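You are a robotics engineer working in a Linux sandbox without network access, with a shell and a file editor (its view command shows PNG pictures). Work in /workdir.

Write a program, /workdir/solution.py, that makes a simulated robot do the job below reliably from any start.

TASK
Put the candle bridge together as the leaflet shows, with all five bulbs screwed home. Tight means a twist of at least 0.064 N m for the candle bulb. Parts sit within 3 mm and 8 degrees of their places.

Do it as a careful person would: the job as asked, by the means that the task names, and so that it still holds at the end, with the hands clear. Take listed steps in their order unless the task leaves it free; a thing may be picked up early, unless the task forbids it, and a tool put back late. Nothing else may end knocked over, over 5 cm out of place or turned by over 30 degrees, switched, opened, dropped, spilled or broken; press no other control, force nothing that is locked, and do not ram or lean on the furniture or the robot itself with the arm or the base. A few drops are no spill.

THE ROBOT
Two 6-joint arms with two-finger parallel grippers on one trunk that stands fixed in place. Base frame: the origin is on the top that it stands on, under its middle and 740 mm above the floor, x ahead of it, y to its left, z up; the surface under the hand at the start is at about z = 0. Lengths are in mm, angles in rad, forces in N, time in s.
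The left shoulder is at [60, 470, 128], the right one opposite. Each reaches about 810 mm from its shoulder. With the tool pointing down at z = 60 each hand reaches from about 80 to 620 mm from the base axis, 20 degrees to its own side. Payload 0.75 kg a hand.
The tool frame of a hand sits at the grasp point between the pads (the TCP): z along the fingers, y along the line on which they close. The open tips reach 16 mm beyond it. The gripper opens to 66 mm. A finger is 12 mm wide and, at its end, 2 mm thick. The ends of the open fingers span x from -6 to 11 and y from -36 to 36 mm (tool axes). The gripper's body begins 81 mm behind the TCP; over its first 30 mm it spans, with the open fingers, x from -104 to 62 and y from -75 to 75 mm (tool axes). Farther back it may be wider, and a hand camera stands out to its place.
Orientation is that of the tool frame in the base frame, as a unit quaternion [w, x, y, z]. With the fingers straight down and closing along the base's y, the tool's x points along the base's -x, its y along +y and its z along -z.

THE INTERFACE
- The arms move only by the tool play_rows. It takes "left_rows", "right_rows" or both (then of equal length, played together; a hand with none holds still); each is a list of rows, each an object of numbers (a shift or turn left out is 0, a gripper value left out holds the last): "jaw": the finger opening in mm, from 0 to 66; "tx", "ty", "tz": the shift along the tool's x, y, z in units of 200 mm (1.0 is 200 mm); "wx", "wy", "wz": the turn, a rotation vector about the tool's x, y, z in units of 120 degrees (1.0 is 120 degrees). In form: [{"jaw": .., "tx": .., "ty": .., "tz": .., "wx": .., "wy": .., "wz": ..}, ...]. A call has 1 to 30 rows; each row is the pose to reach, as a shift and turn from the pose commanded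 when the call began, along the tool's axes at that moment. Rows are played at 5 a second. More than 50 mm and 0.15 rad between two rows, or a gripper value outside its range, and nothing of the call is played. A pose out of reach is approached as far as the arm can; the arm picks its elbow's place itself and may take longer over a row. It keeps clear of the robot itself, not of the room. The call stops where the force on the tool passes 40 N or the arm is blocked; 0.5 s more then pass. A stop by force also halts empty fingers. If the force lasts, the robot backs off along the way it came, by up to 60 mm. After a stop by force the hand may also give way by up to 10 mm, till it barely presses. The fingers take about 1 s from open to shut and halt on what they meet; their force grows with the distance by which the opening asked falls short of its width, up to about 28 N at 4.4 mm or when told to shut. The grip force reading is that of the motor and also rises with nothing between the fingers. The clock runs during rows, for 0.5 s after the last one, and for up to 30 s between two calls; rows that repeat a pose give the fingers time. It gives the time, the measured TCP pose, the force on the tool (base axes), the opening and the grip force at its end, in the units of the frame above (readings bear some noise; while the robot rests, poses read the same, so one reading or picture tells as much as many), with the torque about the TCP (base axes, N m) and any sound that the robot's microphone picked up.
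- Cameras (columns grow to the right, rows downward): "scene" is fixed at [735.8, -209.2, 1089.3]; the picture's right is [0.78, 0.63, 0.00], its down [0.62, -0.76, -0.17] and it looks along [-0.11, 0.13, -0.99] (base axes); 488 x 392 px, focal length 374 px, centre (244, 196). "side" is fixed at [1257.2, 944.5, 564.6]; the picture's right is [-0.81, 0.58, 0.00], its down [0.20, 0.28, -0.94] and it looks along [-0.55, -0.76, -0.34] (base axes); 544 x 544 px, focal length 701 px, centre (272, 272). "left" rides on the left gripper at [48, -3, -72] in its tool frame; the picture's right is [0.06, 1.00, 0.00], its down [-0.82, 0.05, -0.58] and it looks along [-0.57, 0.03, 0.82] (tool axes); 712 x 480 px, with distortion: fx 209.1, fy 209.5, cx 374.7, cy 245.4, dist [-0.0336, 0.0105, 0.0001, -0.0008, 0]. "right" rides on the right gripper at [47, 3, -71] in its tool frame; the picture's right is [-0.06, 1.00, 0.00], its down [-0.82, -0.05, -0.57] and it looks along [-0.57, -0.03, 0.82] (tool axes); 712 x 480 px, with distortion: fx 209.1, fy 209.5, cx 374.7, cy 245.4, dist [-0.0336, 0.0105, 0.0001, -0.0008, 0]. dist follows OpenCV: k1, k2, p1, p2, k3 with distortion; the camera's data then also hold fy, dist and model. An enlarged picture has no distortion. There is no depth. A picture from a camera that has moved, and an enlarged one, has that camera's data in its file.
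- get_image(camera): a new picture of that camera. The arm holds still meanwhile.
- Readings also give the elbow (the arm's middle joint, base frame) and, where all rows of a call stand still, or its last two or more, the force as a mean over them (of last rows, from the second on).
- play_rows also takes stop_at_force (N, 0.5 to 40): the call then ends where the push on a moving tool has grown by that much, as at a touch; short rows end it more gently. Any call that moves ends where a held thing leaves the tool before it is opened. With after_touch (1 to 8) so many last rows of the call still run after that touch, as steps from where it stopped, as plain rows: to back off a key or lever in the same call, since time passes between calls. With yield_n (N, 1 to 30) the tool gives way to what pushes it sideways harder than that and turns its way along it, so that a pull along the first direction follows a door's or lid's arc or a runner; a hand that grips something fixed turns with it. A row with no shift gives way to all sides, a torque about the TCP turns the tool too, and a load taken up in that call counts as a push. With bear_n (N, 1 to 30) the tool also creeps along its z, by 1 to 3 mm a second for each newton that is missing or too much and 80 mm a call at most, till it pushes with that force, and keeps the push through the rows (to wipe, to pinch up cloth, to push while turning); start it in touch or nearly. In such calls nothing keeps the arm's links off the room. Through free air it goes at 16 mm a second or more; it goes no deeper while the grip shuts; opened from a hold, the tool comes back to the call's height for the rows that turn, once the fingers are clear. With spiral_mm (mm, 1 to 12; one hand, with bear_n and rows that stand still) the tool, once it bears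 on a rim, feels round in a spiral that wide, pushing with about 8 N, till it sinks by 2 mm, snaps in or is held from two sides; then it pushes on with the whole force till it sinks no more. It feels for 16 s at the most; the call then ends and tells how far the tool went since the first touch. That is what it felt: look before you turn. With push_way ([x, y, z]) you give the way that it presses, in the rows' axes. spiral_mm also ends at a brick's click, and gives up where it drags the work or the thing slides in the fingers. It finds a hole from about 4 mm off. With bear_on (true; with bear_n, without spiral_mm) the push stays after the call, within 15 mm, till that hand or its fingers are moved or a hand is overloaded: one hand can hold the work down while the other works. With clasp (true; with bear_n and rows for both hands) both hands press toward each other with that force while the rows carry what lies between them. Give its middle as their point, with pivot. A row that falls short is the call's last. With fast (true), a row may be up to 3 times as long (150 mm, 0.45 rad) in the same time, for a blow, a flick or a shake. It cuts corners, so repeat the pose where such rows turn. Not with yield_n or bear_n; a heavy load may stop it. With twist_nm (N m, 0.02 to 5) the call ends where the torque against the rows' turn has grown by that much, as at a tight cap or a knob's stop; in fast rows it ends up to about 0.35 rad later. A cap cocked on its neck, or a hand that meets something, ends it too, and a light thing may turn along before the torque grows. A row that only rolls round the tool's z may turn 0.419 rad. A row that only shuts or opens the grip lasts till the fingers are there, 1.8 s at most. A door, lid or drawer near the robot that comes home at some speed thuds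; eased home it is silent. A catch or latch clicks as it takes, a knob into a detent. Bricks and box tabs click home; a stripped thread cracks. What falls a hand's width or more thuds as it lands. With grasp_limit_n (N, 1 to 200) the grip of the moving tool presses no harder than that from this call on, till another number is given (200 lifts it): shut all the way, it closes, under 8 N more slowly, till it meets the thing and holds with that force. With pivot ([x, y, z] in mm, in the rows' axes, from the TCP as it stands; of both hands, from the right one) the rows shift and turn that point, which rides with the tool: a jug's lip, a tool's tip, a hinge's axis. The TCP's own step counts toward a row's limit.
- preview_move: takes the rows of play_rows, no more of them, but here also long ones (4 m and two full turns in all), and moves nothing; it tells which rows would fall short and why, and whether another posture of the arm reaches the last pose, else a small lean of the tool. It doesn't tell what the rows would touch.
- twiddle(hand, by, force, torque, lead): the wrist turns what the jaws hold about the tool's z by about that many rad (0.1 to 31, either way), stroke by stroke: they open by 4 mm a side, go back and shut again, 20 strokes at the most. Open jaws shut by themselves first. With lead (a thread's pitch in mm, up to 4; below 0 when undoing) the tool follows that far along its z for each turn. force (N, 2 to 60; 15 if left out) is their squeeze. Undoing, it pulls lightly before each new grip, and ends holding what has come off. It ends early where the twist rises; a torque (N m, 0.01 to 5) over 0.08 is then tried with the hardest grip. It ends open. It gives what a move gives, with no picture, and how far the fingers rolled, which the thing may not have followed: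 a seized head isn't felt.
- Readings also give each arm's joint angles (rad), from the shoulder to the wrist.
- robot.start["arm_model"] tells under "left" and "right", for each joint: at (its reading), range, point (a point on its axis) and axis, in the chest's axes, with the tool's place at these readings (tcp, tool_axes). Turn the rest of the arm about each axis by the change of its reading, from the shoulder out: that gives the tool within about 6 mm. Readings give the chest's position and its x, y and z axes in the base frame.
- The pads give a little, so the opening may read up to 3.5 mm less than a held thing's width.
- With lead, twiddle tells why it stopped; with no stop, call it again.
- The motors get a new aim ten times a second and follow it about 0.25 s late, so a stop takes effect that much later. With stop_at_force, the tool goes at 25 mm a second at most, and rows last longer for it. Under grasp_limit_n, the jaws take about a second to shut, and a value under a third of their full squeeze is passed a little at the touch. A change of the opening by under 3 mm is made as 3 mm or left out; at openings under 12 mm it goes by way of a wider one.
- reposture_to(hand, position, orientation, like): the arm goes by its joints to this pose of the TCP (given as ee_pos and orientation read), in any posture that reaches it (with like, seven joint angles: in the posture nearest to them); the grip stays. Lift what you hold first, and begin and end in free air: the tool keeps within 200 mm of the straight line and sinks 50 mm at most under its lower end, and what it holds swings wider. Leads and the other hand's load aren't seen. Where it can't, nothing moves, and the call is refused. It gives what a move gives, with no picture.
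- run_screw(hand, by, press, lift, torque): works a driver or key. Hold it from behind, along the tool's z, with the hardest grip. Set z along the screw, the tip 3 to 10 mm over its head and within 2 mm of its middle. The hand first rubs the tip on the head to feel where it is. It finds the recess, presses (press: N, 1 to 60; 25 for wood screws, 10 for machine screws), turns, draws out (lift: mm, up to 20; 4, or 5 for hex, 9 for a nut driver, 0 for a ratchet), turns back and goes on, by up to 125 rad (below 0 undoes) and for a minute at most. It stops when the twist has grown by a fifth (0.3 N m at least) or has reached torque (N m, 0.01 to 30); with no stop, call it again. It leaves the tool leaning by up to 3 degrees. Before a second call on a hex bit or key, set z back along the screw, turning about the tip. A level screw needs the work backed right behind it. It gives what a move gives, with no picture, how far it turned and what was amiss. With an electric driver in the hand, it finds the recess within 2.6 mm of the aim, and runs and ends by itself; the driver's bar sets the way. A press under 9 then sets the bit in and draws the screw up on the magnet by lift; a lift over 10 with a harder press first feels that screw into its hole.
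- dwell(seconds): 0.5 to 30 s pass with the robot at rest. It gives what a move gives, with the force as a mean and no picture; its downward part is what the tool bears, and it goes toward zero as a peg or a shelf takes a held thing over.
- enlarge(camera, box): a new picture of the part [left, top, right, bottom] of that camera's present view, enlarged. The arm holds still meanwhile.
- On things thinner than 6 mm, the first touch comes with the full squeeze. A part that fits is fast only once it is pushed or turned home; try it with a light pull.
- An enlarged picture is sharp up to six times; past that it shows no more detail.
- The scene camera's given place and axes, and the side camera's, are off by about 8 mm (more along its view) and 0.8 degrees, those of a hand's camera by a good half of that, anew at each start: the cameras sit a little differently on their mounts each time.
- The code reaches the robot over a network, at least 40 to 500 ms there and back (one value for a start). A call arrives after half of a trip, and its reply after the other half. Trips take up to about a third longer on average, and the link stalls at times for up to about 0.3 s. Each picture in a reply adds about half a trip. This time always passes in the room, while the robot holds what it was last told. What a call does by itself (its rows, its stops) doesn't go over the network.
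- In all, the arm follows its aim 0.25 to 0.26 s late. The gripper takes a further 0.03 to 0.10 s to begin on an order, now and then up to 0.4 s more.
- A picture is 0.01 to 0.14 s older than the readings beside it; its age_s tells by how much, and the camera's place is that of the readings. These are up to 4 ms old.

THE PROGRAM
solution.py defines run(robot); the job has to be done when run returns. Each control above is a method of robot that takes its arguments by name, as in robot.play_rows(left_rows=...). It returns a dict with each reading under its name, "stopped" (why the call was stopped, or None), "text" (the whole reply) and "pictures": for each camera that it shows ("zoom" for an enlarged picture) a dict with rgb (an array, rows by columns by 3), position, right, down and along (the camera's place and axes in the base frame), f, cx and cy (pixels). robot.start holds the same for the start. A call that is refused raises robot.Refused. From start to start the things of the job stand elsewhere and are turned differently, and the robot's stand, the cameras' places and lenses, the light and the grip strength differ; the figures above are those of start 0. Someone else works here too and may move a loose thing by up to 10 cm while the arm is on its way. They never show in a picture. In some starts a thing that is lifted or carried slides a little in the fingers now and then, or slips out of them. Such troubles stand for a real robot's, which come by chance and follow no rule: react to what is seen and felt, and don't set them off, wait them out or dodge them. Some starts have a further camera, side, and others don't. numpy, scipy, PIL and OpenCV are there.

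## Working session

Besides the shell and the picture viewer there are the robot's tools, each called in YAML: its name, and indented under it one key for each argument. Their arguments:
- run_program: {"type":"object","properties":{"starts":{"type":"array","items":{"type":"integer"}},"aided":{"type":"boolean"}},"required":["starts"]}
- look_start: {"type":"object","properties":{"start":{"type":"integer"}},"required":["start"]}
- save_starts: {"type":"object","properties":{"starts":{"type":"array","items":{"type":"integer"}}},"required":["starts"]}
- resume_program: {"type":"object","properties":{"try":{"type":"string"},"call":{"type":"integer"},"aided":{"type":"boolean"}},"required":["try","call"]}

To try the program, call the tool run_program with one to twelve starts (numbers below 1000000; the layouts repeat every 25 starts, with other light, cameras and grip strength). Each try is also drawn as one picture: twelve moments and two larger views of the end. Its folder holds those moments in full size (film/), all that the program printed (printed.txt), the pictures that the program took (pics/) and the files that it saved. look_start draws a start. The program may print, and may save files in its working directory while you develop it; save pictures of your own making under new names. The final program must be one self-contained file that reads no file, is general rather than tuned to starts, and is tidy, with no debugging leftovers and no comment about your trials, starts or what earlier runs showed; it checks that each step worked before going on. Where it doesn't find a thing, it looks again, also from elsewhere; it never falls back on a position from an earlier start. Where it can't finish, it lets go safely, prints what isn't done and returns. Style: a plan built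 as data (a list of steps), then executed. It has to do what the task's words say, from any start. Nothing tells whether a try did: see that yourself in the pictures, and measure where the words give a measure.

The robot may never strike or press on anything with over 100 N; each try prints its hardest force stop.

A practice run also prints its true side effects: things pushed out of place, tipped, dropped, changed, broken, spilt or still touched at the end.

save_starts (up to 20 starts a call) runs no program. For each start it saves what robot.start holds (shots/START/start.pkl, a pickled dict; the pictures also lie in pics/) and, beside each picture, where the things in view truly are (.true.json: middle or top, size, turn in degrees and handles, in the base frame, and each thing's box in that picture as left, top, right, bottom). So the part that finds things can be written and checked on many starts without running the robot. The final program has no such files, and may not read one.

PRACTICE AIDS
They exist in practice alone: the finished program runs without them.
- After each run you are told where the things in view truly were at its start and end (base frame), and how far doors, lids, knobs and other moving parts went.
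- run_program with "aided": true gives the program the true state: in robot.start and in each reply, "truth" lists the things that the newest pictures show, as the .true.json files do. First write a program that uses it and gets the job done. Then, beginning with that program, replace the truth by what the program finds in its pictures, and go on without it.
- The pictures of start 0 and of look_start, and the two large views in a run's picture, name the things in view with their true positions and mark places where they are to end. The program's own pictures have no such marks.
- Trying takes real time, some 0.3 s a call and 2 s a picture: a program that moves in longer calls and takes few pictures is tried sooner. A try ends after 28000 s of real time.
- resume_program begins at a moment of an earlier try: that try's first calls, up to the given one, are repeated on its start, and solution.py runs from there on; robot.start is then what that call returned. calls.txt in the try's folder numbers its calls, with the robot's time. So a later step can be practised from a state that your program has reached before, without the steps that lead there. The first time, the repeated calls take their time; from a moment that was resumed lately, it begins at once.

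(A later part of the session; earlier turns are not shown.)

```bash
cd /workdir; cat src/i_job.py
```

```text
# ---------------------------------------------------------------- the skills

# A bulb sinks by LEAD for each radian that it is turned; TIGHT is the twist, in N m, that it is turned home with.
LEAD, TIGHT = 1.8 / (2 * np.pi), 0.08
NEAR = 35.0
# Views of the bridge from which an arm learns its errors: a place in the bridge's frame, then tilt, roll and swing.
LESSONS = (((-20, 150, 230), 10, 0, 0), ((0, 110, 230), 25, 70, 0), ((-10, 60, 240), 35, 150, 0),
           ((10, 180, 200), 20, -80, -50), ((-40, 120, 220), 35, -20, 45), ((0, 100, 220), 15, -150, 0),
           ((-20, 200, 170), 45, 0, -20))
FAR_CORNERS = ((330, 0), (620, 0), (380, -540), (620, -540), (380, 540), (620, 540))
SEARCH_PLACES = ((480, 250), (360, 150), (610, 130), (360, 340), (540, 370), (680, 280), (450, 520), (640, 500),
                 (360, 20), (580, 10), (220, 330))
# Where to try next when a part does not go in: along the camera's bearing, and across it.
PROBES = np.array([(0, 0, 0), (0, 0, 0), (1.4, 0, 0), (-1.4, 0, 0), (0, 1.1, 0), (0, -1.1, 0)])


def reaching(arm, p, tilt=0, roll=0, swing=0):
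    bearing = np.arctan2(p[1] - arm.shoulder[1], p[0] - arm.shoulder[0])
    return pose(tool_axes(bearing + swing * arm.outward * DEG, tilt * DEG, roll * DEG), p)


def parking(arm):
    return reaching(arm, (260, 660 * arm.outward, 290))


def apart(A, B):
    """How far apart two level poses put the ends of a long fixture."""
    return max(dist(apply(A, end)[:2], apply(B, end)[:2]) for end in ((0, 200, 0), (0, -200, 0)))


class Job:
    """Looking, carrying and screwing, with what is known so far."""

    def __init__(self, robot):
        self.robot, self.arms = robot, [Arm(robot, side) for side in ('left', 'right')]
        self.world = self.scene_pose = None
        self.parked, self.stale, self.shaken, self.reviewed = set(), True, False, False

    # ------------------------------------------------------------ moving

    def go(self, arm, T, without=()):
        """Bring a hand to a pose along a clear way, with the other one parked."""
        for other in self.arms:
            if other is not arm:
                self.park(other)
        self.travel(arm, T, without)

    def travel(self, arm, T, without=()):
        legs = route(Room(self.world, without), arm, T)
        if not legs:
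            raise Mishap(f'no clear way for the {arm.side} arm')
        self.parked.discard(arm)
        self.reviewed = False
        arm.play(np.vstack([paced(leg, step) for leg, step in zip(legs, (22, 32, 18)) if len(leg) > 1]))

    def park(self, arm):
        if arm not in self.parked:
            if self.world:
                self.travel(arm, parking(arm))
            else:
                arm.follow(arm.joints_for(parking(arm))[None])
            self.parked.add(arm)

    def hover(self, arm, tool):
        back = clear_above(Room(self.world), arm, shifted(tool, -65 * tool[:3, 2]), 3)
        self.go(arm, back if back[2, 3] < tool[2, 3] + 150 else arm.tool_at(column(arm, tool)[8]))

    def recover(self):
        """After a mishap: notice what has left a hand, and let go of anything that is not being carried."""
        for arm in self.arms:
            if arm.held and arm.grip(0, arm.held.squeeze) < arm.held.width - 6:
                arm.held, self.stale = None, True
            if not arm.held and arm.jaw == 0:
                arm.grip(arm.opening + 10)
        self.shaken = False

    def withdraw(self):
        """Lay down what a hand holds, and take both hands away."""
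        for arm in self.arms:
            if arm.held:
                arm.held.seat = arm.held.spot = None
                self.put(arm)
            self.park(arm)

    # ------------------------------------------------------------ looking

    def survey(self):
        """Find the fixtures and the loose parts with the scene camera."""
        for arm in self.arms:
            self.park(arm)
        view = scene_mosaic(self.robot, self.scene_pose)
        fixtures = find_fixtures(view, self.world is None)
        if not fixtures:
            raise Mishap('the bridge is not in sight')
        if self.world:
            self.world.adopt({name: T for name, T in fixtures.items() if apart(T, self.world.fixtures[name]) > 5})
        else:
            self.world, self.scene_pose = World(fixtures), view.T
        for name in ('rack', 'stand'):
            self.world.update(view, fixtures[name][:3, 3] - (40, 0, 0), 250, phantoms=self.world.phantoms)
        for x, y in FAR_CORNERS:
            around = np.array([x, y, 0.0])
            if self.world.short_of() or any(dist(part.centre, around) < 150 for part in self.world.loose()):
                self.world.update(view, around, 170, phantoms=self.world.phantoms)
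        self.world.review(view)
        self.stale, self.reviewed = False, True

    def search(self, kind):
        """Look about with the hands' cameras until a loose part of a kind is found."""
        for arm in self.arms if kind in STAND_HOLES else self.arms[::-1]:
            for x, y in SEARCH_PLACES:
                at = np.array([x, y * arm.outward, 10.0])
                if self.look_from_afar(arm, at):
                    self.world.update(arm.look(1.6, at), at, 120, self.in_the_way(arm))
                if self.world.loose(kind):
                    return
        self.world.phantoms.clear()

    def look_from_afar(self, arm, at, aside=0.0):
        arm.spread_fingers()
        T = viewpoint(Room(self.world), arm, at, self.world.solids('bridge', 'leaflet'), aside)
        if T is not None:
            self.go(arm, T)
        return T is not None

    @staticmethod
    def in_the_way(arm):
        held = [(arm.held.part.shape, arm.tool @ arm.held.grip)] if arm.held else []
        return fingers(arm.tool, arm.opening) + held

    def fit_bridge(self, arm, view, about, spread):
        """The bridge's pose as one picture shows it."""
        T = self.world.fixtures['bridge']
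        screens = self.in_the_way(arm) + self.world.solids('leaflet')
        parts = [part.solid for part in self.world.parts if clearance(self.world.solids('bridge')[:1], part.centre) < 160]
        for search in (True, False):
            change = T @ inverse(self.world.fixtures['bridge'])
            fit = fit_edges(view, placed(BRIDGE, T), about, spread, screens + placed(parts, change), search)
            T = fit.moved(T)
        return T, fit

    def calibrate(self, arm):
        """Learn what is amiss in an arm's readings from views of the bridge."""
        arm.forget()
        arm.spread_fingers()
        bridge = self.world.fixtures['bridge']
        for place, tilt, roll, swing in LESSONS:
            T = reaching(arm, apply(bridge, np.multiply(place, (1, arm.outward, 1))), tilt, roll, swing)
            self.go(arm, shifted(clear_above(Room(self.world), arm, shifted(T, -15 * UP)), 15 * UP))
            view = arm.look(1.6)
            if not arm.sightings:
                known = self.world.solids(*FIXTURES) + self.in_the_way(arm)
                view.balance = arm.balance = grey_balance(view, known)
            seen, fit = self.fit_bridge(arm, view, view.eye.copy(), arm.camera_spread() * 1.5 + spread_of(0.5, 0.002))
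            if fit.found > 0.55 and fit.least > 0.33 and fit.count > 250:
                arm.learn(bridge @ inverse(seen) @ view.T, fit.cov)
        arm.calibrated = len(arm.sightings) >= 5
        if not arm.calibrated:
            self.stale = True
            raise Mishap(f'the {arm.side} camera did not find the bridge')

    def find_bridge(self, arm, view, at):
        """The bridge's pose about a point of it, if it is seen; what is known of it follows if it has moved."""
        known = self.world.fixtures['bridge']
        for shift, angle in ((1.5, 0.006), (8.0, 0.03)):
            T, fit = self.fit_bridge(arm, view, at, spread_of((shift, shift, 1.0), (0.004, 0.004, angle)))
            if fit.found > 0.55 and fit.least > 0.33:
                if fit.count > 250 and apart(T, known) > 1.5:
                    self.world.adopt({'bridge': level_pose(T)})
                return T
            if fit.found > 0.6 and dist(fit.twist[:3]) < 2:
                return T
        return None

    def need_bridge(self, arm, view, at):
        T = self.find_bridge(arm, view, at)
        arm.misses = arm.misses + 1 if T is None else 0
        if T is None:
            self.stale, arm.calibrated = arm.misses > 1, arm.misses < 6 or bool(arm.held)
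            raise Mishap('the bridge is not where it was')
        return T

    def fit_part(self, view, shape, T, spread, screens):
        centre = apply(T, shape.centre)
        fit = fit_edges(view.around(centre, shape.radius + 12, 0.15), [(shape, T)], centre, spread, screens, blur=1.2)
        return fit.moved(T), fit

    def pinpoint(self, arm, view, part):
        """Fit a loose part to its edges; says whether they are there."""
        others = [other.solid for other in self.world.parts if other is not part and dist(other.centre, part.centre) < 90]
        screens = self.in_the_way(arm) + others + self.world.solids('bridge', 'rack', 'stand')
        spread = spread_of((1.5, 1.5, 1.2), 0.04) if part.exact else spread_of((2.5, 2.5, 2.0), 0.09)
        T, fit = self.fit_part(view, part.shape, part.T, spread, screens)
        part.exact = fit.found > 0.42
        if part.exact:
            part.T, part.doubts = T, 0
            part.lift_onto(self.world.terrain, view.eye)
        return part.exact

    def check_grip(self, arm, view, screens=()):
        """See how the part lies in the hand: as it did when last steady, or else slid."""
        carry, R = arm.held, np.kron(np.eye(2), arm.tool[:3, :3])
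        for scale in (1.0, 3.0):
            spread = R @ spread_of((1.5 * scale, 0.7, 1.5 * scale), (0.03, 0.08 * scale, 0.03))
            T, fit = self.fit_part(view, carry.part.shape, arm.tool @ carry.steady_grip, spread,
                                   fingers(arm.tool, arm.opening) + list(screens))
            if fit.found > (0.55 if scale == 1 else 0.42):
                carry.grip = inverse(arm.tool) @ T
                if scale > 1 or dist(fit.twist[:3]) > 1.5 or dist(fit.twist[3:]) > 3 * DEG:
                    carry.steady_grip = carry.grip
                return True
        return False

    def check_seats(self, arm, part):
        """Look at a part on the bridge, and compare it and all others in plain sight with their places."""
        view = arm.look(1.8, part.centre)
        bridge = self.find_bridge(arm, view, part.centre)
        for seen in self.world.aboard() if bridge is not None else ():
            others = [other.solid for other in self.world.parts if other is not seen]
            change = bridge @ inverse(self.world.fixtures['bridge'])
            due, screens = change @ seen.T, self.in_the_way(arm) + others + placed(BRIDGE, bridge)
            T, fit = self.fit_part(view, seen.shape, due, spread_of((0.8, 0.8, 1.2), 0.025), screens)
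            if fit.count >= (25 if seen is part else 40):
                seen.checked = fit.found > 0.45 and dist(T[:3, 3], due[:3, 3]) < 2.8 and angle_between(T[:3, 2], UP) < 7 * DEG
                seen.doubts = 0 if seen.checked else seen.doubts + 1
                if not seen.seated and fit.found > 0.45:
                    seen.T, seen.exact, seen.doubts = inverse(change) @ T, True, 0

    def inspect(self, kind):
        """Look from up to four sides at each seated part of a kind that is in doubt; one that is amiss is sought anew."""
        for aside, part in itertools.product((0.0, 1.6, -1.6, 3.1), self.world.seated(kind)):
            at = part.centre + (0.6 * part.shape.r + 5) * directions(np.pi / 2, np.pi + aside)
            arm = self.arms[int(part.centre[1] < 0)]
            if not part.checked and self.look_from_afar(arm, at, aside):
                self.check_seats(arm, part)
        for part in self.world.seated(kind):
            if not part.checked and part.doubts >= 2:
                if self.world.is_covered(part):
                    print(f'A {kind} does not seem to sit well, and other parts are on top of it.')
                else:
                    self.world.drop(part)
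                    self.stale = True
            part.checked = True

    # ------------------------------------------------------------ carrying

    def follow_part(self, carry, part):
        """Move a planned grip along with a part that was seen anew; says whether it still serves."""
        planned, T = carry.tool @ carry.grip, part.T
        if part.kind == 'sleeve' and T[:3, 2] @ planned[:3, 2] < 0:
            T = T @ pose(rot_y(np.pi), (0, 0, part.shape.top))
        if dist(T[:3, 3], planned[:3, 3]) > 12 or angle_between(T[:3, 2], planned[:3, 2]) > 10 * DEG:
            return False
        tools = np.array([nudged(carried_along(carry.tool, planned, T), np.r_[0, 0, 0, T[:3, 2] * a], T[:3, 3])
                          for a in np.array([0, 2, -2, 4, -4, 8, -8]) * DEG])
        cost, jaws = judge(Room(self.world, [part]), carry.arm, tools, carry.width, 12.0)
        k = np.argmin(cost + 0.01 * np.arange(len(tools)))
        carry.part, carry.tool, carry.jaw = part, tools[k], jaws[k]
        return cost[k] < np.inf

    def find_again(self, arm, part):
        """The part that a hovering hand sees where one was thought to be."""
        view, was = arm.look(2, part.centre), part.centre
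        if part.spot:
            self.find_bridge(arm, view, was)
        if (part.exact or part.spot) and self.pinpoint(arm, view, part):
            return part
        if part.spot:
            self.world.drop(part)
        seen = [other for other in self.world.update(view, was, 70, self.in_the_way(arm))
                if other.kind == part.kind and dist(other.centre, was) < 25]
        found = min(seen, key=lambda other: dist(other.centre, was), default=part)
        if seen:
            self.world.drop(part)
        if found in self.world.parts and (self.pinpoint(arm, view, found) or not found.doubts):
            return found
        self.world.drop(part)
        if part.kind in self.world.short_of():
            self.world.phantoms.append(part)
            self.stale = True
        raise Mishap(f'a {part.kind} is not where it was')

    def take(self, carry):
        """Look at a part from afar and from near, grip it and lift it; leaves it be if it lies otherwise than planned."""
        arm = carry.arm
        arm.spread_fingers()
        self.hover(arm, carry.tool)
        part = self.find_again(arm, carry.part)
        part.failures += 0.3
        if not self.follow_part(carry, part):
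            return
        arm.jaw = float(carry.jaw)
        self.go(arm, arm.tool_at(column(arm, carry.tool)[4]))
        if not (self.pinpoint(arm, arm.look(3, part.centre), part) and self.follow_part(carry, part)):
            part.failures += 0.7
            return
        arm.jaw, start, goal = float(carry.jaw), raised(carry.tool, 22), apply(carry.tool, PAD)
        part.failures, part.exact = part.failures + 2, False
        try:
            arm.slide(start, 8)
            if arm.ease(PAD, goal, unit(goal - apply(start, PAD)), 5, 8, 1.2) > 3.5:
                raise Mishap(f'the fingers do not get round a {part.kind}')
            if not -5 < arm.grip(0, carry.squeeze) - carry.width < 1.5:
                raise Mishap(f'the grip on a {part.kind} reads {arm.opening} mm')
        except Mishap:
            self.world.snags.append(carry.tool)
            self.stale = True
            raise
        carry.grip = carry.steady_grip = inverse(arm.tool) @ carry.tool @ carry.grip
        arm.held = carry
        self.world.drop(part)
        arm.follow(column(arm, arm.tool)[1:4], 9)
        self.check_grip(arm, arm.look(2.5, apply(arm.tool @ carry.grip, part.shape.centre)))
        carry.steady_grip = carry.grip

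    def put(self, arm):
        """Bring the held part to its spot, or to the best one that its true grip allows."""
        carry = arm.held
        carry.failures += 1
        if carry.failures > 3:
            carry.seat = carry.spot = None
        planner = Planner(self.world, self.arms, carry.part.kind, carry.seat)
        spot, tool, jaw = planner.leave(carry) or self.any_rest(arm)
        if not spot.fixture:
            self.set_down(arm, spot, tool, jaw)
        elif self.insert(arm, spot, tool, jaw, planner.room):
            part = self.let_go(arm, jaw, spot.pose(self.world, spot.at_rest))
            part.spot, part.seated = spot, spot is carry.seat
            arm.follow(column(arm, arm.tool)[1:6], 14)
            self.check_seats(arm, part)

    def any_rest(self, arm):
        """A pose in which the hand can let go of its part just over the table, however the part lies in it."""
        room, carry = Room(self.world), arm.held
        spot = min(table_spots(self.world, room, carry.part.kind, True), key=lambda spot: dist(spot.mouth, arm.shoulder))
        tool = reaching(arm, spot.mouth * (1, 1, 0))
        tool[2, 3] = max(18, 1 - apply(tool @ carry.grip, carry.part.shape.corners)[:, 2].min())
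        T = tool @ carry.grip
        return Spot(carry.part.kind, None, T[:3, 3], axis=T[:3, 2]), tool, min(carry.width + 20, WIDE_OPEN)

    def let_go(self, arm, jaw, T):
        part, arm.held = Part(arm.held.part.kind, T), None
        self.world.add(part)
        arm.grip(jaw)
        return part

    def set_down(self, arm, spot, tool, jaw):
        """Lower the held part onto the table and let go."""
        carry, T = arm.held, spot.pose(self.world, 0)
        self.go(arm, shifted(tool, 25 * UP))
        self.check_grip(arm, arm.look(2.5, apply(arm.tool @ carry.grip, carry.part.shape.centre)))
        tool = carried_along(tool, tool @ carry.grip, T)
        tool[2, 3] += max(0, 2 - Room.points(arm, arm.joints_for(tool)[None], jaw)[0, :, 2].min())
        arm.slide(shifted(tool, 10 * UP), 6)
        arm.ease(PAD, apply(tool, PAD) - 1.5 * UP, -UP, 3, 0, 3)
        self.let_go(arm, jaw, T)
        arm.follow(column(arm, arm.tool)[1:4], 9)

    def insert(self, arm, spot, tool, jaw, room):
        """Line the held part up over a hole or post, feel it in and lower it; gives up if its grip no longer serves."""
        carry, kind = arm.held, spot.kind
        mouth = spot.pose(self.world, 0)[:3, 3]

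        def look():
            view = arm.look(1.8, (mouth + apply(arm.tool, PAD)) / 2)
            if not self.check_grip(arm, view, self.world.solids('bridge')):
                raise Mishap(f'the {kind} is not seen in the hand')
            return view

        def at_depth(depth):
            return carried_along(tool, tool @ carry.grip, pose(p=mouth - depth * UP))

        def depth_now():
            return mouth[2] - (arm.tool @ carry.grip)[2, 3]

        def deepest():
            depths = np.linspace(spot.let_go, spot.at_rest + (1 if kind in STAND_HOLES else -4), 10)
            way = arm.joints_for(np.array([at_depth(depth) for depth in depths]))
            roomy = (room.cost(arm, way, jaw) < 0.5) & within_limits(way)
            return depths[max(np.argmin(np.r_[roomy, False]) - 1, 0)]

        self.hover(arm, at_depth(-ABOVE))
        bridge = self.find_bridge(arm, look(), mouth)
        mouth = apply(self.need_bridge(arm, arm.look(1.2, mouth), mouth) if bridge is None else bridge, spot.mouth)
        self.go(arm, at_depth(-ABOVE - 2))
        for probe in PROBES * np.sqrt(carry.failures):
            mouth = apply(self.need_bridge(arm, look(), mouth), spot.mouth)
            mouth += rot_z(np.arctan2(*(mouth - arm.camera[:3, 3])[1::-1])) @ probe
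            if judge(room, arm, at_depth(min(spot.let_go, 7))[None], carry.width - 4, 10.0)[0][0] == np.inf:
                return False
            arm.slide(at_depth(-9), 4)
            arm.ease(carry.grip[:3, 3], mouth - 5 * UP, -UP, 2, 5)
            look()
            if depth_now() > 2.2:
                height, depth = apply(inverse(carry.grip), PAD)[2], deepest()
                if kind != 'bulb':
                    arm.ease(apply(carry.grip, height * UP), mouth + (height - depth) * UP, -UP, 2 + depth / 8, 0, 1.5)
                if depth_now() > spot.enough:
                    return True
            arm.slide(shifted(arm.tool, (depth_now() + 8) * UP), 8)
            arm.slide(at_depth(-ABOVE - 10), 8)
            arm.slide(at_depth(-ABOVE - 2), 8)
        raise Mishap(f'the {kind} does not go in')

    def plan_carry(self, seat):
        """The next carry towards filling a seat: of a part for it, or of one that is in the way."""
        world, parts = self.world, self.world.loose(seat.kind)
        carry = Planner(world, self.arms, seat.kind, seat).first_carry(parts) if world.is_free(seat) else None
        if carry:
            carry.seat = seat
            return carry
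        marks = [part.centre for part in parts] + [seat.pose(world, 0)[:3, 3]]
        gaps = {other: min(dist(other.centre, mark) or np.inf for mark in marks) for other in world.loose()}
        for other in sorted(gaps, key=gaps.get)[:4]:
            if not carry and gaps[other] < 120 and Planner(world, self.arms, seat.kind, seat, [other]).first_carry(parts):
                carry = Planner(world, self.arms, other.kind).first_carry([other])
        return carry

    def fill(self, seat):
        """One move towards filling a seat."""
        for arm in self.arms:
            if arm.held:
                return self.put(arm)
        if not self.world.loose(seat.kind):
            self.survey()
        if not self.world.loose(seat.kind):
            self.search(seat.kind)
        carry = self.plan_carry(seat)
        if not carry:
            for part in self.world.loose(seat.kind):
                self.look_closer(part)
            raise Mishap(f'no {seat.kind} can be taken')
        return self.take(carry)

    def look_closer(self, part):
        arm, was = self.arms[int(part.centre[1] < 0)], part.centre
        part.failures += 1
        if self.look_from_afar(arm, was + 8 * UP, part.failures * 1.3):
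            view = arm.look(2, was)
            for found in self.world.update(view, was, 70, self.in_the_way(arm)):
                self.pinpoint(arm, view, found)

    # ------------------------------------------------------------ screwing

    def bulb_depth(self, arm, bulb):
        """The mouth of a bulb's socket, and how deep the bulb is in it."""
        view = arm.look(1.8, bulb.T[:3, 3])
        bridge = self.need_bridge(arm, view, bulb.T[:3, 3])
        mouth = apply(bridge, bulb.spot.mouth)
        T = bridge @ inverse(self.world.fixtures['bridge']) @ bulb.T
        T, fit = self.fit_part(view, bulb.shape, T, spread_of((0.3, 0.3, 1.5), 0.02),
                               self.in_the_way(arm) + placed(BRIDGE, bridge))
        bulb.doubts = bulb.doubts + 1 if fit.found < 0.35 else 0
        if bulb.doubts:
            bulb.checked = False
            raise Mishap('a bulb is not seen in its socket')
        depth = mouth[2] - T[2, 3]
        bulb.T = bulb.spot.pose(self.world, depth)
        return mouth, depth

    def screw(self, seat):
        """Turn a bulb clockwise, stroke by stroke, until it is seen to be down and twice resists, or the pads slip on it."""
        bulb = self.world.in_seat(seat)
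        if bulb.doubts and not bulb.checked:
            return self.inspect('bulb')
        stroke = longest_stroke(Room(self.world, [bulb]), self.arms, seat.pose(self.world, BULB_HOME))
        if not stroke:
            raise Mishap('no hand can turn the bulb')
        arm, grip, start, arc = stroke
        start += np.arctan2(self.world.fixtures['bridge'][1, 0], self.world.fixtures['bridge'][0, 0])

        def tools(turns, depths):
            return pose(rot_z(start - turns), mouth - np.multiply.outer(depths, UP)) @ inverse(grip)

        mouth, arm.jaw = seat.pose(self.world, 0)[:3, 3], SCREW_JAW
        self.go(arm, raised(tools(0.0, 0.0), NEAR))
        mouth, depth = self.bulb_depth(arm, bulb)
        turned, history, stalled, stalls = 0.0, [], False, 0
        while turned < 50 and len(history) < 40:
            arm.settle(tools(0.0, depth), (1.5, 1.5, 2), PAD, 2)
            mouth, depth = self.bulb_depth(arm, bulb)
            history.append((turned, depth))
            if depth > BULB_HOME - 1.2:
                stalls += stalled
                if stalls >= 2 or any(turned - then > 8 and depth - was < 0.6 for then, was in history):
                    bulb.tight = bulb.checked = True
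                    break
            turns = np.linspace(0, min(arc, max(BULB_HOME - depth, 0) / LEAD + 2.9), 60)
            depths = np.minimum(depth + turns * LEAD, max(depth, BULB_HOME))
            arm.settle(tools(0.0, depth), (0.7, 0.7, 1.2), grip[:3, 3], 4)
            k, stalled = self.stroke(arm, arm.joints_for(tools(turns, depths + 0.7)))
            turned, depth = turned + turns[k], depths[k]
            arm.follow(arm.joints_for(tools(turns[k::-1], np.full(k + 1, depth))))
        arm.follow(column(arm, arm.tool)[1:6], 14)
        if not bulb.tight:
            raise Mishap('the bulb does not go home')
        return self.check_seats(arm, bulb)

    @staticmethod
    def stroke(arm, path):
        """Grip a bulb, turn it along a joint path and let go; gives the point reached and whether the twist rose."""
        if abs(arm.grip(0, SCREW_SQUEEZE) - 16.5) > 3:
            raise Mishap('the fingers missed the bulb')
        try:
            arm.play(paced(path), touching=True, twist_nm=TIGHT)
            stalled = False
        except Stopped:
            stalled = True
        arm.grip(SCREW_JAW)
        return int(np.abs(path - arm.q).sum(1).argmin()), stalled

    # ------------------------------------------------------------ what is done

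    def is_steady(self):
        return not self.shaken

    def is_surveyed(self):
        return not self.stale

    @staticmethod
    def is_calibrated(arm):
        return arm.calibrated

    def is_filled(self, seat):
        return bool(self.world and self.world.in_seat(seat))

    def is_tight(self, seat):
        return self.is_filled(seat) and self.world.in_seat(seat).tight

    def is_inspected(self, kind):
        return all(self.is_filled(seat) and self.world.in_seat(seat).checked for seat in SEATS[kind])

    def is_reviewed(self):
        return self.reviewed

    def is_withdrawn(self):
        return all(arm in self.parked and not arm.held for arm in self.arms)
```

```bash
cd /workdir; cat src/g_world.py src/f_parts.py
```

```text
# ---------------------------------------------------------------- what is known of the workplace

COUNTS = {'tree': 4, 'cup': 5, 'sleeve': 5, 'bulb': 5}
POST_MOUTHS = [foot + POST_HEIGHT * UP for foot in POST_FEET]
# How far below the mouth of its place a part's foot is: at the least and as a rule when it is let go, and at rest.
DEPTHS = {'tree': (4.5, 9.0, 12.0), 'cup': (6.0, 22.0, POST_HEIGHT + 0.7), 'sleeve': (10.0, 35.0, POST_HEIGHT - 1.7),
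          'bulb': (2.3, 4.2, 4.2)}
STAND_DEPTHS = {'tree': 12.0, 'bulb': 10.3}
BULB_HOME = 9.7


class Spot:
    """A place for a part: a hole or post of a fixture with the depths below its mouth, or a patch of the table."""

    def __init__(self, kind, fixture, mouth, depths=(0.0, 0.0, 0.0), axis=UP, risk=0.0):
        self.kind, self.fixture, self.mouth, self.axis = kind, fixture, np.array(mouth, float), axis
        (self.enough, self.let_go, self.at_rest), self.risk = depths, risk

    def pose(self, world, depth):
        own = axis_pose(self.mouth - depth * UP, self.axis)
        return world.fixtures[self.fixture] @ own if self.fixture else own


SEATS = {kind: [Spot(kind, 'bridge', mouth, DEPTHS[kind], risk=1.0)
                for mouth in (TREE_HOLES if kind == 'tree' else POST_MOUTHS)] for kind in SHAPES}
STAND_SPOTS = [Spot(kind, 'stand', mouth, (depth,) * 3) for kind, depth in STAND_DEPTHS.items() for mouth in STAND_HOLES[kind]]
SOCKET_SPOTS = [Spot('tree', 'bridge', mouth, (7.0, 9.0, 11.0), risk=0.7) for mouth in POST_MOUTHS[1:4]]


class World:
    """The poses of the fixtures and the parts; phantoms were not there on a closer look, snags are grips that failed."""

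    def __init__(self, fixtures):
        self.fixtures, self.parts, self.phantoms, self.snags = fixtures, [], [], []
        self.terrain = Terrain(fixtures)

    def solids(self, *names):
        return [solid for name in names for solid in placed(FIXTURES[name], self.fixtures[name])]

    def screens(self):
        return [(LEAFLET_SPACE, self.fixtures['leaflet']), (BEYOND_TABLE, self.fixtures['edge'])]

    def loose(self, kind=None):
        return [part for part in self.parts if not part.seated and kind in (None, part.kind)]

    def seated(self, kind=None):
        return [part for part in self.parts if part.seated and kind in (None, part.kind)]

    def aboard(self):
        return [part for part in self.parts if part.spot]

    def in_seat(self, seat):
        return next((part for part in self.seated() if part.spot is seat), None)

    def short_of(self):
        return [kind for kind, count in COUNTS.items() if len(self.trusted(kind)) < count]

    def trusted(self, kind):
        return [part for part in self.parts if part.kind == kind and (part.seated or not part.doubts)]

    def is_covered(self, part):
        return any(other.spot.mouth[1] == part.spot.mouth[1] and other.centre[2] > part.centre[2] for other in self.seated())

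    def adopt(self, fixtures):
        """Take in new poses of fixtures; the parts on the bridge ride with it."""
        back = inverse(self.fixtures['bridge'])
        self.fixtures.update(fixtures)
        for part in self.aboard():
            part.T = self.fixtures['bridge'] @ back @ part.T
        self.terrain = Terrain(self.fixtures)

    def is_free(self, spot):
        T = spot.pose(self, spot.at_rest)
        centre, r = apply(T, SHAPES[spot.kind].centre), SHAPES[spot.kind].r
        others = self.parts if spot.kind == 'tree' else self.loose()
        return not self.in_seat(spot) and clearance([part.solid for part in others], centre) > r + 1

    def evidence(self, view, around, radius, screens=()):
        return Evidence(view.around(around, radius + 45, 0.8), self.terrain, self.solids('bridge', 'rack', 'stand'),
                        self.screens() + list(screens))

    def update(self, view, around, radius, screens=(), phantoms=()):
        """Find anew the parts that a view shows about a point; one that should be there and is not found is doubted."""
        def inside(part):
            return not part.spot and dist(part.centre[:2], around[:2]) < radius

        def rivals(part):
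            return [old for old in self.loose() if old.kind == part.kind and dist(old.centre, part.centre) < 1.6 * old.shape.r
                    or old in shown and clearance([part.solid], old.centre) < old.shape.r - 1]

        evidence = self.evidence(view, around, radius, screens)
        shown = [part for part in self.parts
                 if inside(part) and evidence.shows(part, [other for other in self.parts if other is not part])]
        evidence.explain([part for part in self.parts if part not in shown])
        likely = [Part(spot.kind, spot.pose(self, spot.at_rest), 4.0) for spot in STAND_SPOTS]
        likely += [Part(part.kind, part.T, 0.5) for part in shown]
        found = [part for part in evidence.find(around, radius, filter(inside, likely))
                 if not any(other.kind == part.kind and dist(other.centre, part.centre) < 12 for other in phantoms)
                 and not any(old.share > 2 * part.share and not old.doubts for old in rivals(part))]
        for part in shown:
            part.doubts += 1
        for part in found:
            for old in rivals(part):
                part.failures = max(part.failures, old.failures)
                self.drop(old)
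        self.parts = [part for part in self.parts if part.spot or part.doubts < 3] + found
        for kind, count in COUNTS.items():
            ranked = sorted(self.trusted(kind), key=lambda part: 9 * bool(part.spot) + part.share + 0.1 * (part in found))
            for part in ranked[:-count]:
                self.drop(part)
        return [part for part in found if part in self.parts]

    def review(self, view):
        """With a view of the whole table: forget doubted parts that are not needed, and doubt seated ones that are not seen."""
        self.parts = [part for part in self.parts if part in self.trusted(part.kind) or part.kind in self.short_of()]
        evidence = self.evidence(view, self.fixtures['bridge'][:3, 3], 215) if self.seated() else None
        for part in self.seated():
            score, most = evidence.rate(evidence.best_near(part))
            part.checked &= score > -0.1 * (most + 3)

    def add(self, part):
        self.parts.append(part)
        self.phantoms = [other for other in self.phantoms if dist(other.centre, part.centre) > 30]

    def drop(self, part):
        """Forget a part that is not where it was thought to be."""
        if part in self.parts:
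            self.parts.remove(part)


# ---------------------------------------------------------------- finding the loose parts

# Colours are binned by log(red / green), log(blue / green) and log(green).
COLOUR_LOW, COLOUR_STEP = np.float32([-1.4, -2.2, 2.4]), np.float32([0.04, 0.05, 0.16])
COLOUR_BINS = (64, 52, 21)
# Each paint's shades from dark to light in those terms, and how far it strays from them.
SHADES = {
    WHITE: ([(0.22, -0.36, 4.3), (0.1, -0.2, 5.0), (0.04, -0.1, 5.35), (0, -0.02, 5.55)], (0.05, 0.07, 0.2)),
    BRASS: ([(0.8, -1.0, 3.3), (0.48, -1.45, 4.3), (0.27, -1.15, 4.95), (0.12, -0.75, 5.4), (0, -0.2, 5.55)],
            (0.11, 0.25, 0.2)),
    GREEN: ([(-0.5, -0.75, 3.3), (-0.9, -0.87, 4.0), (-0.65, -0.6, 4.8)], (0.25, 0.16, 0.3)),
    GLASS: ([(0.22, -0.75, 4.5), (0.13, -0.63, 5.13), (0.02, -0.35, 5.5)], (0.06, 0.1, 0.2)),
    DARK: ([(0.1, -0.35, 2.8), (0.15, -0.4, 3.6), (0.1, -0.3, 4.5)], (0.15, 0.18, 0.3)),
    WOOD: ([(0.25, -0.55, 4.3), (0.12, -0.35, 5.3)], (0.12, 0.16, 0.3)),
}
SEED_PAINTS = {'tree': GREEN, 'cup': BRASS, 'sleeve': WHITE, 'bulb': GLASS}
TABLE, RACK, STAND, BASE, BRASSWORK = range(5)


def colour_bins(rgb):
    r, g, b = np.moveaxis(np.log(rgb + 6), -1, 0)
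    cells = ((np.stack([r - g, b - g, g], -1) - COLOUR_LOW) / COLOUR_STEP).astype(np.int16)
    return np.ravel_multi_index(np.moveaxis(cells, -1, 0), COLOUR_BINS, mode='clip')


def paint_density(shades, stray):
    cells = (np.indices(COLOUR_BINS).reshape(3, -1).T + 0.5) * COLOUR_STEP + COLOUR_LOW
    line = np.vstack([np.linspace(a, b, 5) for a, b in zip(shades, shades[1:])])
    density = sum(np.exp(-0.5 * (((cells - shade) / stray) ** 2).sum(1)) for shade in line)
    return (density / density.sum()).astype(np.float32)


DENSITIES = {paint: paint_density(*shades) for paint, shades in SHADES.items()}


class Terrain:
    """The height and the kind of the surface over each millimetre of the table, with the fixtures alone."""

    LOW, SIZE = np.array([0.0, -800.0]), (900, 1600)

    def __init__(self, fixtures):
        self.heights, self.labels = np.zeros(self.SIZE, np.int16), np.zeros(self.SIZE, np.uint8)
        for name, label in (('rack', RACK), ('stand', STAND), ('bridge', BASE)):
            for shape, T in placed(FIXTURES[name], fixtures[name]):
                if isinstance(shape, Block) or shape is POST:
                    corners = apply(T, shape.corners)
                    rim = cv2.convexHull(np.int32((corners[:, :2] - self.LOW)[:, ::-1] * 16 - 8))
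                    cv2.fillConvexPoly(self.heights, rim, round(corners[:, 2].max()), shift=4)
                    cv2.fillConvexPoly(self.labels, rim, BRASSWORK if shape is POST else label, shift=4)
        self.least, self.most = cv2.erode(self.heights, np.ones((7, 7))), cv2.dilate(self.heights, np.ones((5, 5)))

    def cells(self, X):
        i = np.clip(X[..., 0] - self.LOW[0], 0, self.SIZE[0] - 1).astype(np.int32)
        return i * self.SIZE[1] + np.clip(X[..., 1] - self.LOW[1], 0, self.SIZE[1] - 1).astype(np.int32)

    def cast(self, eye, rays):
        """Where falling rays first meet the surface, and its kind there."""
        slope = rays / np.minimum(rays[..., 2:], -0.05)
        z = np.zeros(rays.shape[:-1], np.float32)
        for level in np.r_[2:24:2, 24:160:4]:
            z[self.heights.take(self.cells(eye + slope * (level - eye[2]))) >= level] = level
        X = eye + slope * (z[..., None] - eye[2])
        return X, self.labels.take(self.cells(X))


class Stencil:
    """Points on a shape's outline and on its face as seen from each angle to its axis, from its middle."""

    STEP, EDGES, SPOTS = 7.5 * DEG, 48, 40

    def __init__(self, shape, crispness):
        skin = shape.skin(1.5)
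        points, tangents, paints, weights = [], [], [], []
        for angle in np.arange(25) * self.STEP:
            towards = np.array([np.sin(angle), 0, np.cos(angle)])
            eye = shape.centre + 500 * towards
            edge = shape.outline(eye, 1.0)
            lengths = np.linalg.norm(np.cross(unit(edge[:, 3:6]), towards), axis=1)
            areas = np.maximum(skin[:, 3:6] @ towards, 0) * ~shape.hides(eye, skin[:, :3] + 0.4 * skin[:, 3:6]) * 1.5 ** 2
            edge, face = (rows[np.searchsorted(np.cumsum(w), (np.arange(n) + 0.5) / n * w.sum())]
                          for rows, w, n in ((edge, lengths, self.EDGES), (skin, areas, self.SPOTS)))
            points.append(np.vstack([edge[:, :3], face[:, :3], edge[:, :3] + unit(edge[:, 3:6])]) - shape.centre)
            paints.append(face[:, 6].astype(int))
            weights.append(np.r_[np.full(self.EDGES, lengths.sum() / self.EDGES / 8 * crispness),
                                 np.full(self.SPOTS, areas.sum() / self.SPOTS / 40 / crispness)])
        self.points, self.paints, self.weights = np.float32(points), np.array(paints), np.float32(weights)
        outer = shape.skin(4.0)
        outer = outer[(outer[:, :2] * outer[:, 3:5]).sum(1) > 0]
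        self.hull = np.float32(np.vstack([shape.corners, outer[:, :3]]) - shape.centre)

    def resting_height(self, terrain, heights, centres, axes):
        """The height of the middle when the shape is let down onto the terrain without turning."""
        X = self.hull @ np.swapaxes(axis_pose(centres, axes, -UP)[:, :3, :3], 1, 2).astype(np.float32)
        return (heights.take(terrain.cells(X + np.float32(centres[:, None]))) - X[..., 2]).max(1)


STENCILS = {kind: Stencil(shape, 0.65 if kind == 'tree' else 1) for kind, shape in SHAPES.items()}


class Part:
    """A part: T is its pose, with z along its axis; spot is the place on the bridge that it is in, if any."""

    def __init__(self, kind, T, score=0.0):
        self.kind, self.shape, self.T, self.score = kind, SHAPES[kind], T, score
        self.share, self.spot, self.failures, self.doubts = 0.6, None, 0, 0
        self.exact = self.seated = self.checked = self.tight = False

    @property
    def centre(self):
        return apply(self.T, self.shape.centre)

    @property
    def axis(self):
        return self.T[:3, 2]

    @property
    def solid(self):
        return self.shape, self.T

    def lift_onto(self, terrain, eye):
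        """One picture tells depth poorly: a part that seems slightly sunk is drawn towards the eye until it rests."""
        centre, axis = self.centre, self.axis
        if self.kind in ('cup', 'sleeve') and abs(axis[2]) > np.cos(6 * DEG):
            axis = UP * np.sign(axis[2])
        sunk = STENCILS[self.kind].resting_height(terrain, terrain.least, centre[None], axis[None])[0] - centre[2]
        if 0 < sunk < 5:
            centre = centre + (eye - centre) * sunk / (eye[2] - centre[2])
        self.T = axis_pose(centre - axis * self.shape.centre[2], axis)


def directions(tilt, bearing):
    return np.stack(np.broadcast_arrays(np.sin(tilt) * np.cos(bearing), np.sin(tilt) * np.sin(bearing), np.cos(tilt)), -1)


SLANTS = np.array([(tilt / 180 * np.pi, 2 * np.pi * k / n) for tilt, n in
                   ((0, 1), (20, 10), (36, 16), (52, 22), (70, 26), (90, 32), (110, 24), (145, 12), (180, 1))
                   for k in range(n)])
STEEPEST = {'tree': 120 * DEG, 'cup': np.pi, 'sleeve': np.pi / 2, 'bulb': 120 * DEG}


class Evidence:
    """For each pixel of a view, how much its colour and its edges speak for a part rather than for what is known."""

    def __init__(self, view, terrain, fixtures, screens):
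        self.view, self.terrain = view, terrain
        size = (view.width, view.height)
        rays = view.rays(np.moveaxis(np.mgrid[:view.height:3, :view.width:3][::-1], 0, -1) + 1)
        X, labels = terrain.cast(view.eye, rays)
        blind = hidden(screens, view.eye, X.reshape(-1, 3)).reshape(labels.shape) | (unit(rays)[..., 2] > -0.15)
        self.places = X
        self.floor, labels, blind = (cv2.resize(a, None, fx=3, fy=3, interpolation=cv2.INTER_NEAREST)[:size[1], :size[0]]
                                     for a in (np.float32(X[..., 2]), labels, np.uint8(blind)))
        self.floor = cv2.erode(self.floor, np.ones((3, 3)))
        self.sharp = np.zeros((16, view.height, view.width), np.float32)
        self.edges, self.colours = self.sharp[:8], self.sharp[8:]
        self.edges[:] = np.clip(directed_edges(view.blurred(0.6)) / 0.24 - 1, -0.5, 1.3)
        self.explain_edges(fixtures)
        busy = cv2.morphologyEx(np.uint8(self.edges.max(0) > 1), cv2.MORPH_CLOSE, np.ones((29, 29)))
        bins, plain = colour_bins(view.blurred(0.6)), (blind == 0) & (busy == 0)
        usual = np.zeros(bins.shape, np.float32)
        for label in (TABLE, RACK, STAND, BASE):
            counts = np.bincount(bins[plain & (labels == label)], minlength=np.prod(COLOUR_BINS))
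            density = gaussian_filter(np.float32(counts.reshape(COLOUR_BINS)), (0.8, 0.8, 1.5)) / (counts.sum() + 50)
            near = cv2.dilate(np.uint8(labels == label), np.ones((7, 7))) > 0
            usual = np.maximum(usual, density.take(bins) * near)
        for paint, density in DENSITIES.items():
            rival = DENSITIES[{WHITE: GLASS, GLASS: WHITE}.get(paint, paint)] * (paint in (WHITE, GLASS))
            self.colours[paint] = np.clip(np.log((density + 1e-5).take(bins) / (usual + (0.2 * rival + 4e-5).take(bins)))
                                          / 2.5, -0.7, 1)
        posts = cv2.dilate(np.uint8(labels == BRASSWORK), np.ones((7, 7))) > 0
        self.colours[:, posts] = np.minimum(self.colours[:, posts], 0)
        self.blind = blind > 0
        self.sharp[:, self.blind] = 0
        self.broad = np.empty_like(self.sharp)
        for k, layer in enumerate(self.sharp):
            self.broad[k] = cv2.GaussianBlur(cv2.dilate(layer, np.ones((4, 4))) - 0.15 if k < 8 else layer, (0, 0), 1)

    def cover(self, solids, grown):
        mask = np.zeros((self.view.height, self.view.width), np.uint8)
        for shape, T in solids:
            if apply(inverse(self.view.T), T[:3, 3])[2] > 60:
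                uv = np.clip(self.view.project(apply(T, shape.corners)), -2000, 4000)
                cv2.fillConvexPoly(mask, cv2.convexHull(np.int32(uv * 16)), 1, shift=4)
        return cv2.dilate(mask, np.ones((2 * grown + 1,) * 2))

    def explain_edges(self, solids):
        outline = Outline(self.view, solids, spacing=2.0)
        u, v = np.round(outline.uv).astype(int).T
        marks = np.zeros(self.edges.shape, np.uint8)
        for step in (-1, 0, 1):
            marks[(direction_bins(outline.normal) + step) % 8, v, u] = 1
        for edges, mark in zip(self.edges, marks):
            np.minimum(edges, -0.1, out=edges, where=cv2.dilate(mark, np.ones((5, 5))) > 0)

    def explain(self, parts):
        mask = self.cover([part.solid for part in parts], 1) > 0
        for maps in (self.sharp, self.broad):
            maps[:, mask] = -0.15

    def samples(self, kind, centres, axes):
        """For parts at some poses: the stencil's points in the picture, their heights, their layers and weights."""
        view, stencil, n = self.view, STENCILS[kind], Stencil.EDGES
        towards = unit(view.eye - centres)
        k = np.round(np.arccos(np.clip((towards * axes).sum(1), -1, 1)) / Stencil.STEP).astype(int)
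        T = axis_pose(centres, axes, towards)
        M = np.concatenate([(inverse(view.T) @ T)[:, :3], T[:, 2:3]], 1).astype(np.float32)
        X = stencil.points[k] @ np.swapaxes(M[..., :3], 1, 2) + M[:, None, :, 3]
        uv = X[..., :2] / np.maximum(X[..., 2:3], 1) * np.float32(view.f) + np.float32(view.middle + 0.5)
        bins = direction_bins((uv[:, -n:] - uv[:, :n])[..., ::-1] * np.float32([1, -1]))
        return uv[:, :-n], X[:, :-n, 3], np.c_[bins, 8 + stencil.paints[k]], stencil.weights[k]

    def pixels(self, uv):
        u, v = np.clip(uv[..., 0], 0, self.view.width - 1), np.clip(uv[..., 1], 0, self.view.height - 1)
        return v.astype(np.int32) * self.view.width + u.astype(np.int32)

    def scores(self, kind, centres, axes):
        """The evidence for a part at each of some poses, and the most that it could be."""
        uv, z, layers, weights = self.samples(kind, centres, axes)
        pixels = self.pixels(uv)
        shown = self.view.contains(uv, 1) & (z > self.floor.take(pixels) - 3) & ~self.blind.take(pixels)
        seen = np.where(shown, self.sharp.take(pixels + layers * self.blind.size), -0.1)
        return (seen * weights).sum(1), (shown * weights).sum(1)

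    def sweep(self, kind, centres, axes, reach):
        """For parts at some poses, the shift in the picture that suits each best, and the rough evidence there."""
        uv, _, layers, weights = self.samples(kind, centres, axes)
        steps = np.arange(-(reach // 3), reach // 3 + 1, dtype=np.int32) * 3
        shifts = np.array([(u, v) for u in steps for v in steps if u * u + v * v <= reach ** 2 + 1])
        places = (self.pixels(uv) + layers * self.blind.size)[:, None, ::2] + (shifts @ (1, self.view.width))[:, None]
        rough = (self.broad.take(places, mode='clip') @ weights[:, ::2, None])[..., 0] * 2
        return shifts[rough.argmax(1)], rough.max(1)

    def seeds(self, kind, around, radius):
        scale = self.view.f / dist(around, self.view.eye)
        strength = cv2.GaussianBlur(np.maximum(self.colours[SEED_PAINTS[kind]], -0.1), (0, 0),
                                    SHAPES[kind].r * 0.55 * scale)
        width = 2 * int(8 * scale) + 1
        v, u = np.nonzero((strength >= cv2.dilate(strength, np.ones((width, width)))) & (strength > 0.12))
        order = np.argsort(-strength[v, u])
        X = self.places[v[order] // 3, u[order] // 3]
        return X[np.linalg.norm((X - around)[:, :2], axis=1) < radius][:14]

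    def best_at(self, kind, seed):
        """The part of a kind that best suits what is seen about a point of the terrain: standing, lying or leaning."""
        rng, shape, stencil = np.random.default_rng(0), SHAPES[kind], STENCILS[kind]
        ray = (seed - self.view.eye) / (seed[2] - self.view.eye[2])

        def middles(guesses):
            rise = guesses[..., 4] + np.abs(np.cos(guesses[..., 2])) * shape.centre[2] + np.abs(np.sin(guesses[..., 2])) * shape.r
            return seed + guesses[..., :3] * (1, 1, 0) + ray * (rise - seed[2])[..., None]

        def scores(guesses):
            flat = guesses.reshape(-1, 5)
            return self.scores(kind, middles(flat), directions(flat[:, 2], flat[:, 3]))[0].reshape(guesses.shape[:-1])

        slants = SLANTS[SLANTS[:, 0] <= STEEPEST[kind]]
        tilts, guesses = slants[:, 0], np.c_[0 * slants, slants, np.full(len(slants), seed[2])]
        centres, reach = middles(guesses), shape.radius * 0.85 * self.view.f / dist(seed, self.view.eye)
        shifts, rough = self.sweep(kind, centres, directions(*slants.T), int(reach))
        guesses[:, :2] = (self.view.on_level(self.view.project(centres) + shifts, centres[:, 2:]) - centres)[:, :2]
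        if rough.max() < 2:
            return None
        levels = np.unique(self.terrain.heights.take(self.terrain.cells(seed + rng.normal(size=(40, 3)) * 14)))[:3]
        starts, freedom = [], []
        for among, count, free in ((tilts == 0, 1, (0, 0)), (tilts == np.pi, 1, (0, 0)), (tilts == np.pi / 2, 2, (0, 1)),
                                   (np.sin(tilts) > 0.01, 4, (1, 1))):
            for _ in range(count):
                k = np.argmax(np.where(among, rough, -np.inf))
                if among.any() and rough[k] > 0.3 * rough.max():
                    starts += [np.r_[guesses[k, :4], level] for level in levels]
                    freedom += [(1, 1, 0.05 * free[0], 0.06 * free[1], 0)] * len(levels)
                among = among & (directions(*slants.T) @ directions(*slants[k]) < 0.85)
        guesses, freedom = np.array(starts), np.array(freedom)
        for scatter in (2.2, 2.0, 1.6, 1.2, 0.9, 0.6):
            tried = guesses[:, None] + np.vstack([np.zeros(5), rng.normal(size=(30, 5))]) * freedom[:, None] * scatter
            guesses = tried[np.arange(len(tried)), scores(tried).argmax(1)]
        centres, (tilts, bearings), leaning = middles(guesses), guesses[:, 2:4].T, freedom[:, 2] > 0
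        lowest, highest = (stencil.resting_height(self.terrain, heights, centres, directions(tilts, bearings))
                           for heights in (self.terrain.least, self.terrain.most))
        centres += ray * (np.clip(np.clip(centres[:, 2], lowest, highest) - centres[:, 2], -8, 8) * leaning)[:, None]
        rests = [stencil.resting_height(self.terrain, self.terrain.least, centres, directions(tilts + k * 0.1, bearings))
                 for k in range(-2, 3)]
        highest = stencil.resting_height(self.terrain, self.terrain.most, centres, directions(tilts, bearings))
        wobble = np.maximum(np.maximum(rests[1] - rests[0], rests[3] - rests[4]), 0) * leaning
        sunk = np.maximum(rests[2] - centres[:, 2] - 1.5, 0)
        afloat = np.where(leaning, centres[:, 2] - highest - 1,
                          guesses[:, 4] - self.terrain.most.take(self.terrain.cells(centres)))
        doubt = np.minimum(0.15 * wobble + 0.03 * sunk + 0.04 * np.maximum(afloat, 0), 0.45)
        doubt += 0.07 * leaning + 0.05 * (tilts > 2.2)
        worth = self.scores(kind, centres, directions(tilts, bearings))[0] * (1 - doubt) - 3 * doubt
        k = np.argmax(worth)
        axis = directions(tilts[k], bearings[k])
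        axis *= -1 if kind == 'sleeve' and axis[2] < 0 else 1
        return Part(kind, axis_pose(centres[k] - axis * shape.centre[2], axis), worth[k])

    def rate(self, part):
        score, most = self.scores(part.kind, part.centre[None], part.axis[None])
        return float(score[0]), float(most[0])

    def shows(self, part, others):
        """Whether most of a part would be in sight."""
        X = apply(part.T, STENCILS[part.kind].hull[::7] + part.shape.centre)
        uv = self.view.project(X)
        pixels = self.pixels(uv)
        shown = self.view.contains(uv) & ~self.blind.take(pixels) & (X[:, 2] > self.floor.take(pixels) - 3)
        return (shown & ~hidden([other.solid for other in others], self.view.eye, X)).mean() > 0.6

    def best_near(self, part):
        """A part that is known but for a small shift; its score so far tells how likely it is."""
        shifts = np.array(list(itertools.product(np.arange(-2.4, 2.5, 0.8), np.arange(-2.4, 2.5, 0.8), [0])))
        score = self.scores(part.kind, part.centre + shifts, np.tile(part.axis, (len(shifts), 1)))[0]
        return Part(part.kind, shifted(part.T, shifts[np.argmax(score)]), score.max() + part.score)

    def find(self, around, radius, likely=()):
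        """The parts within a radius, the plainest first; each one takes its evidence away from the others."""
        found, rivals = [], [self.best_near(part) for part in likely]
        for again in (False, True):
            rivals += [self.best_at(kind, seed) for kind in SHAPES for seed in self.seeds(kind, around, radius + 15)
                       if not again or any(dist(seed, part.centre) < 70 for part in found)]
            rivals = [part for part in rivals if part]
            most = {part: self.rate(part)[1] + 3 for part in rivals}
            while rivals:
                best = max(rivals, key=lambda part: part.score / most[part] ** 0.6)
                rivals.remove(best)
                best.share = best.score / most[best]
                if best.score < 4 or best.share < 0.2:
                    continue
                near = [part for part in rivals if dist(part.centre, best.centre) < 90]
                before = [self.rate(part)[0] for part in near]
                self.explain([best])
                found.append(best)
                for part, old in zip(near, before):
                    part.score += self.rate(part)[0] - old
        return found
```

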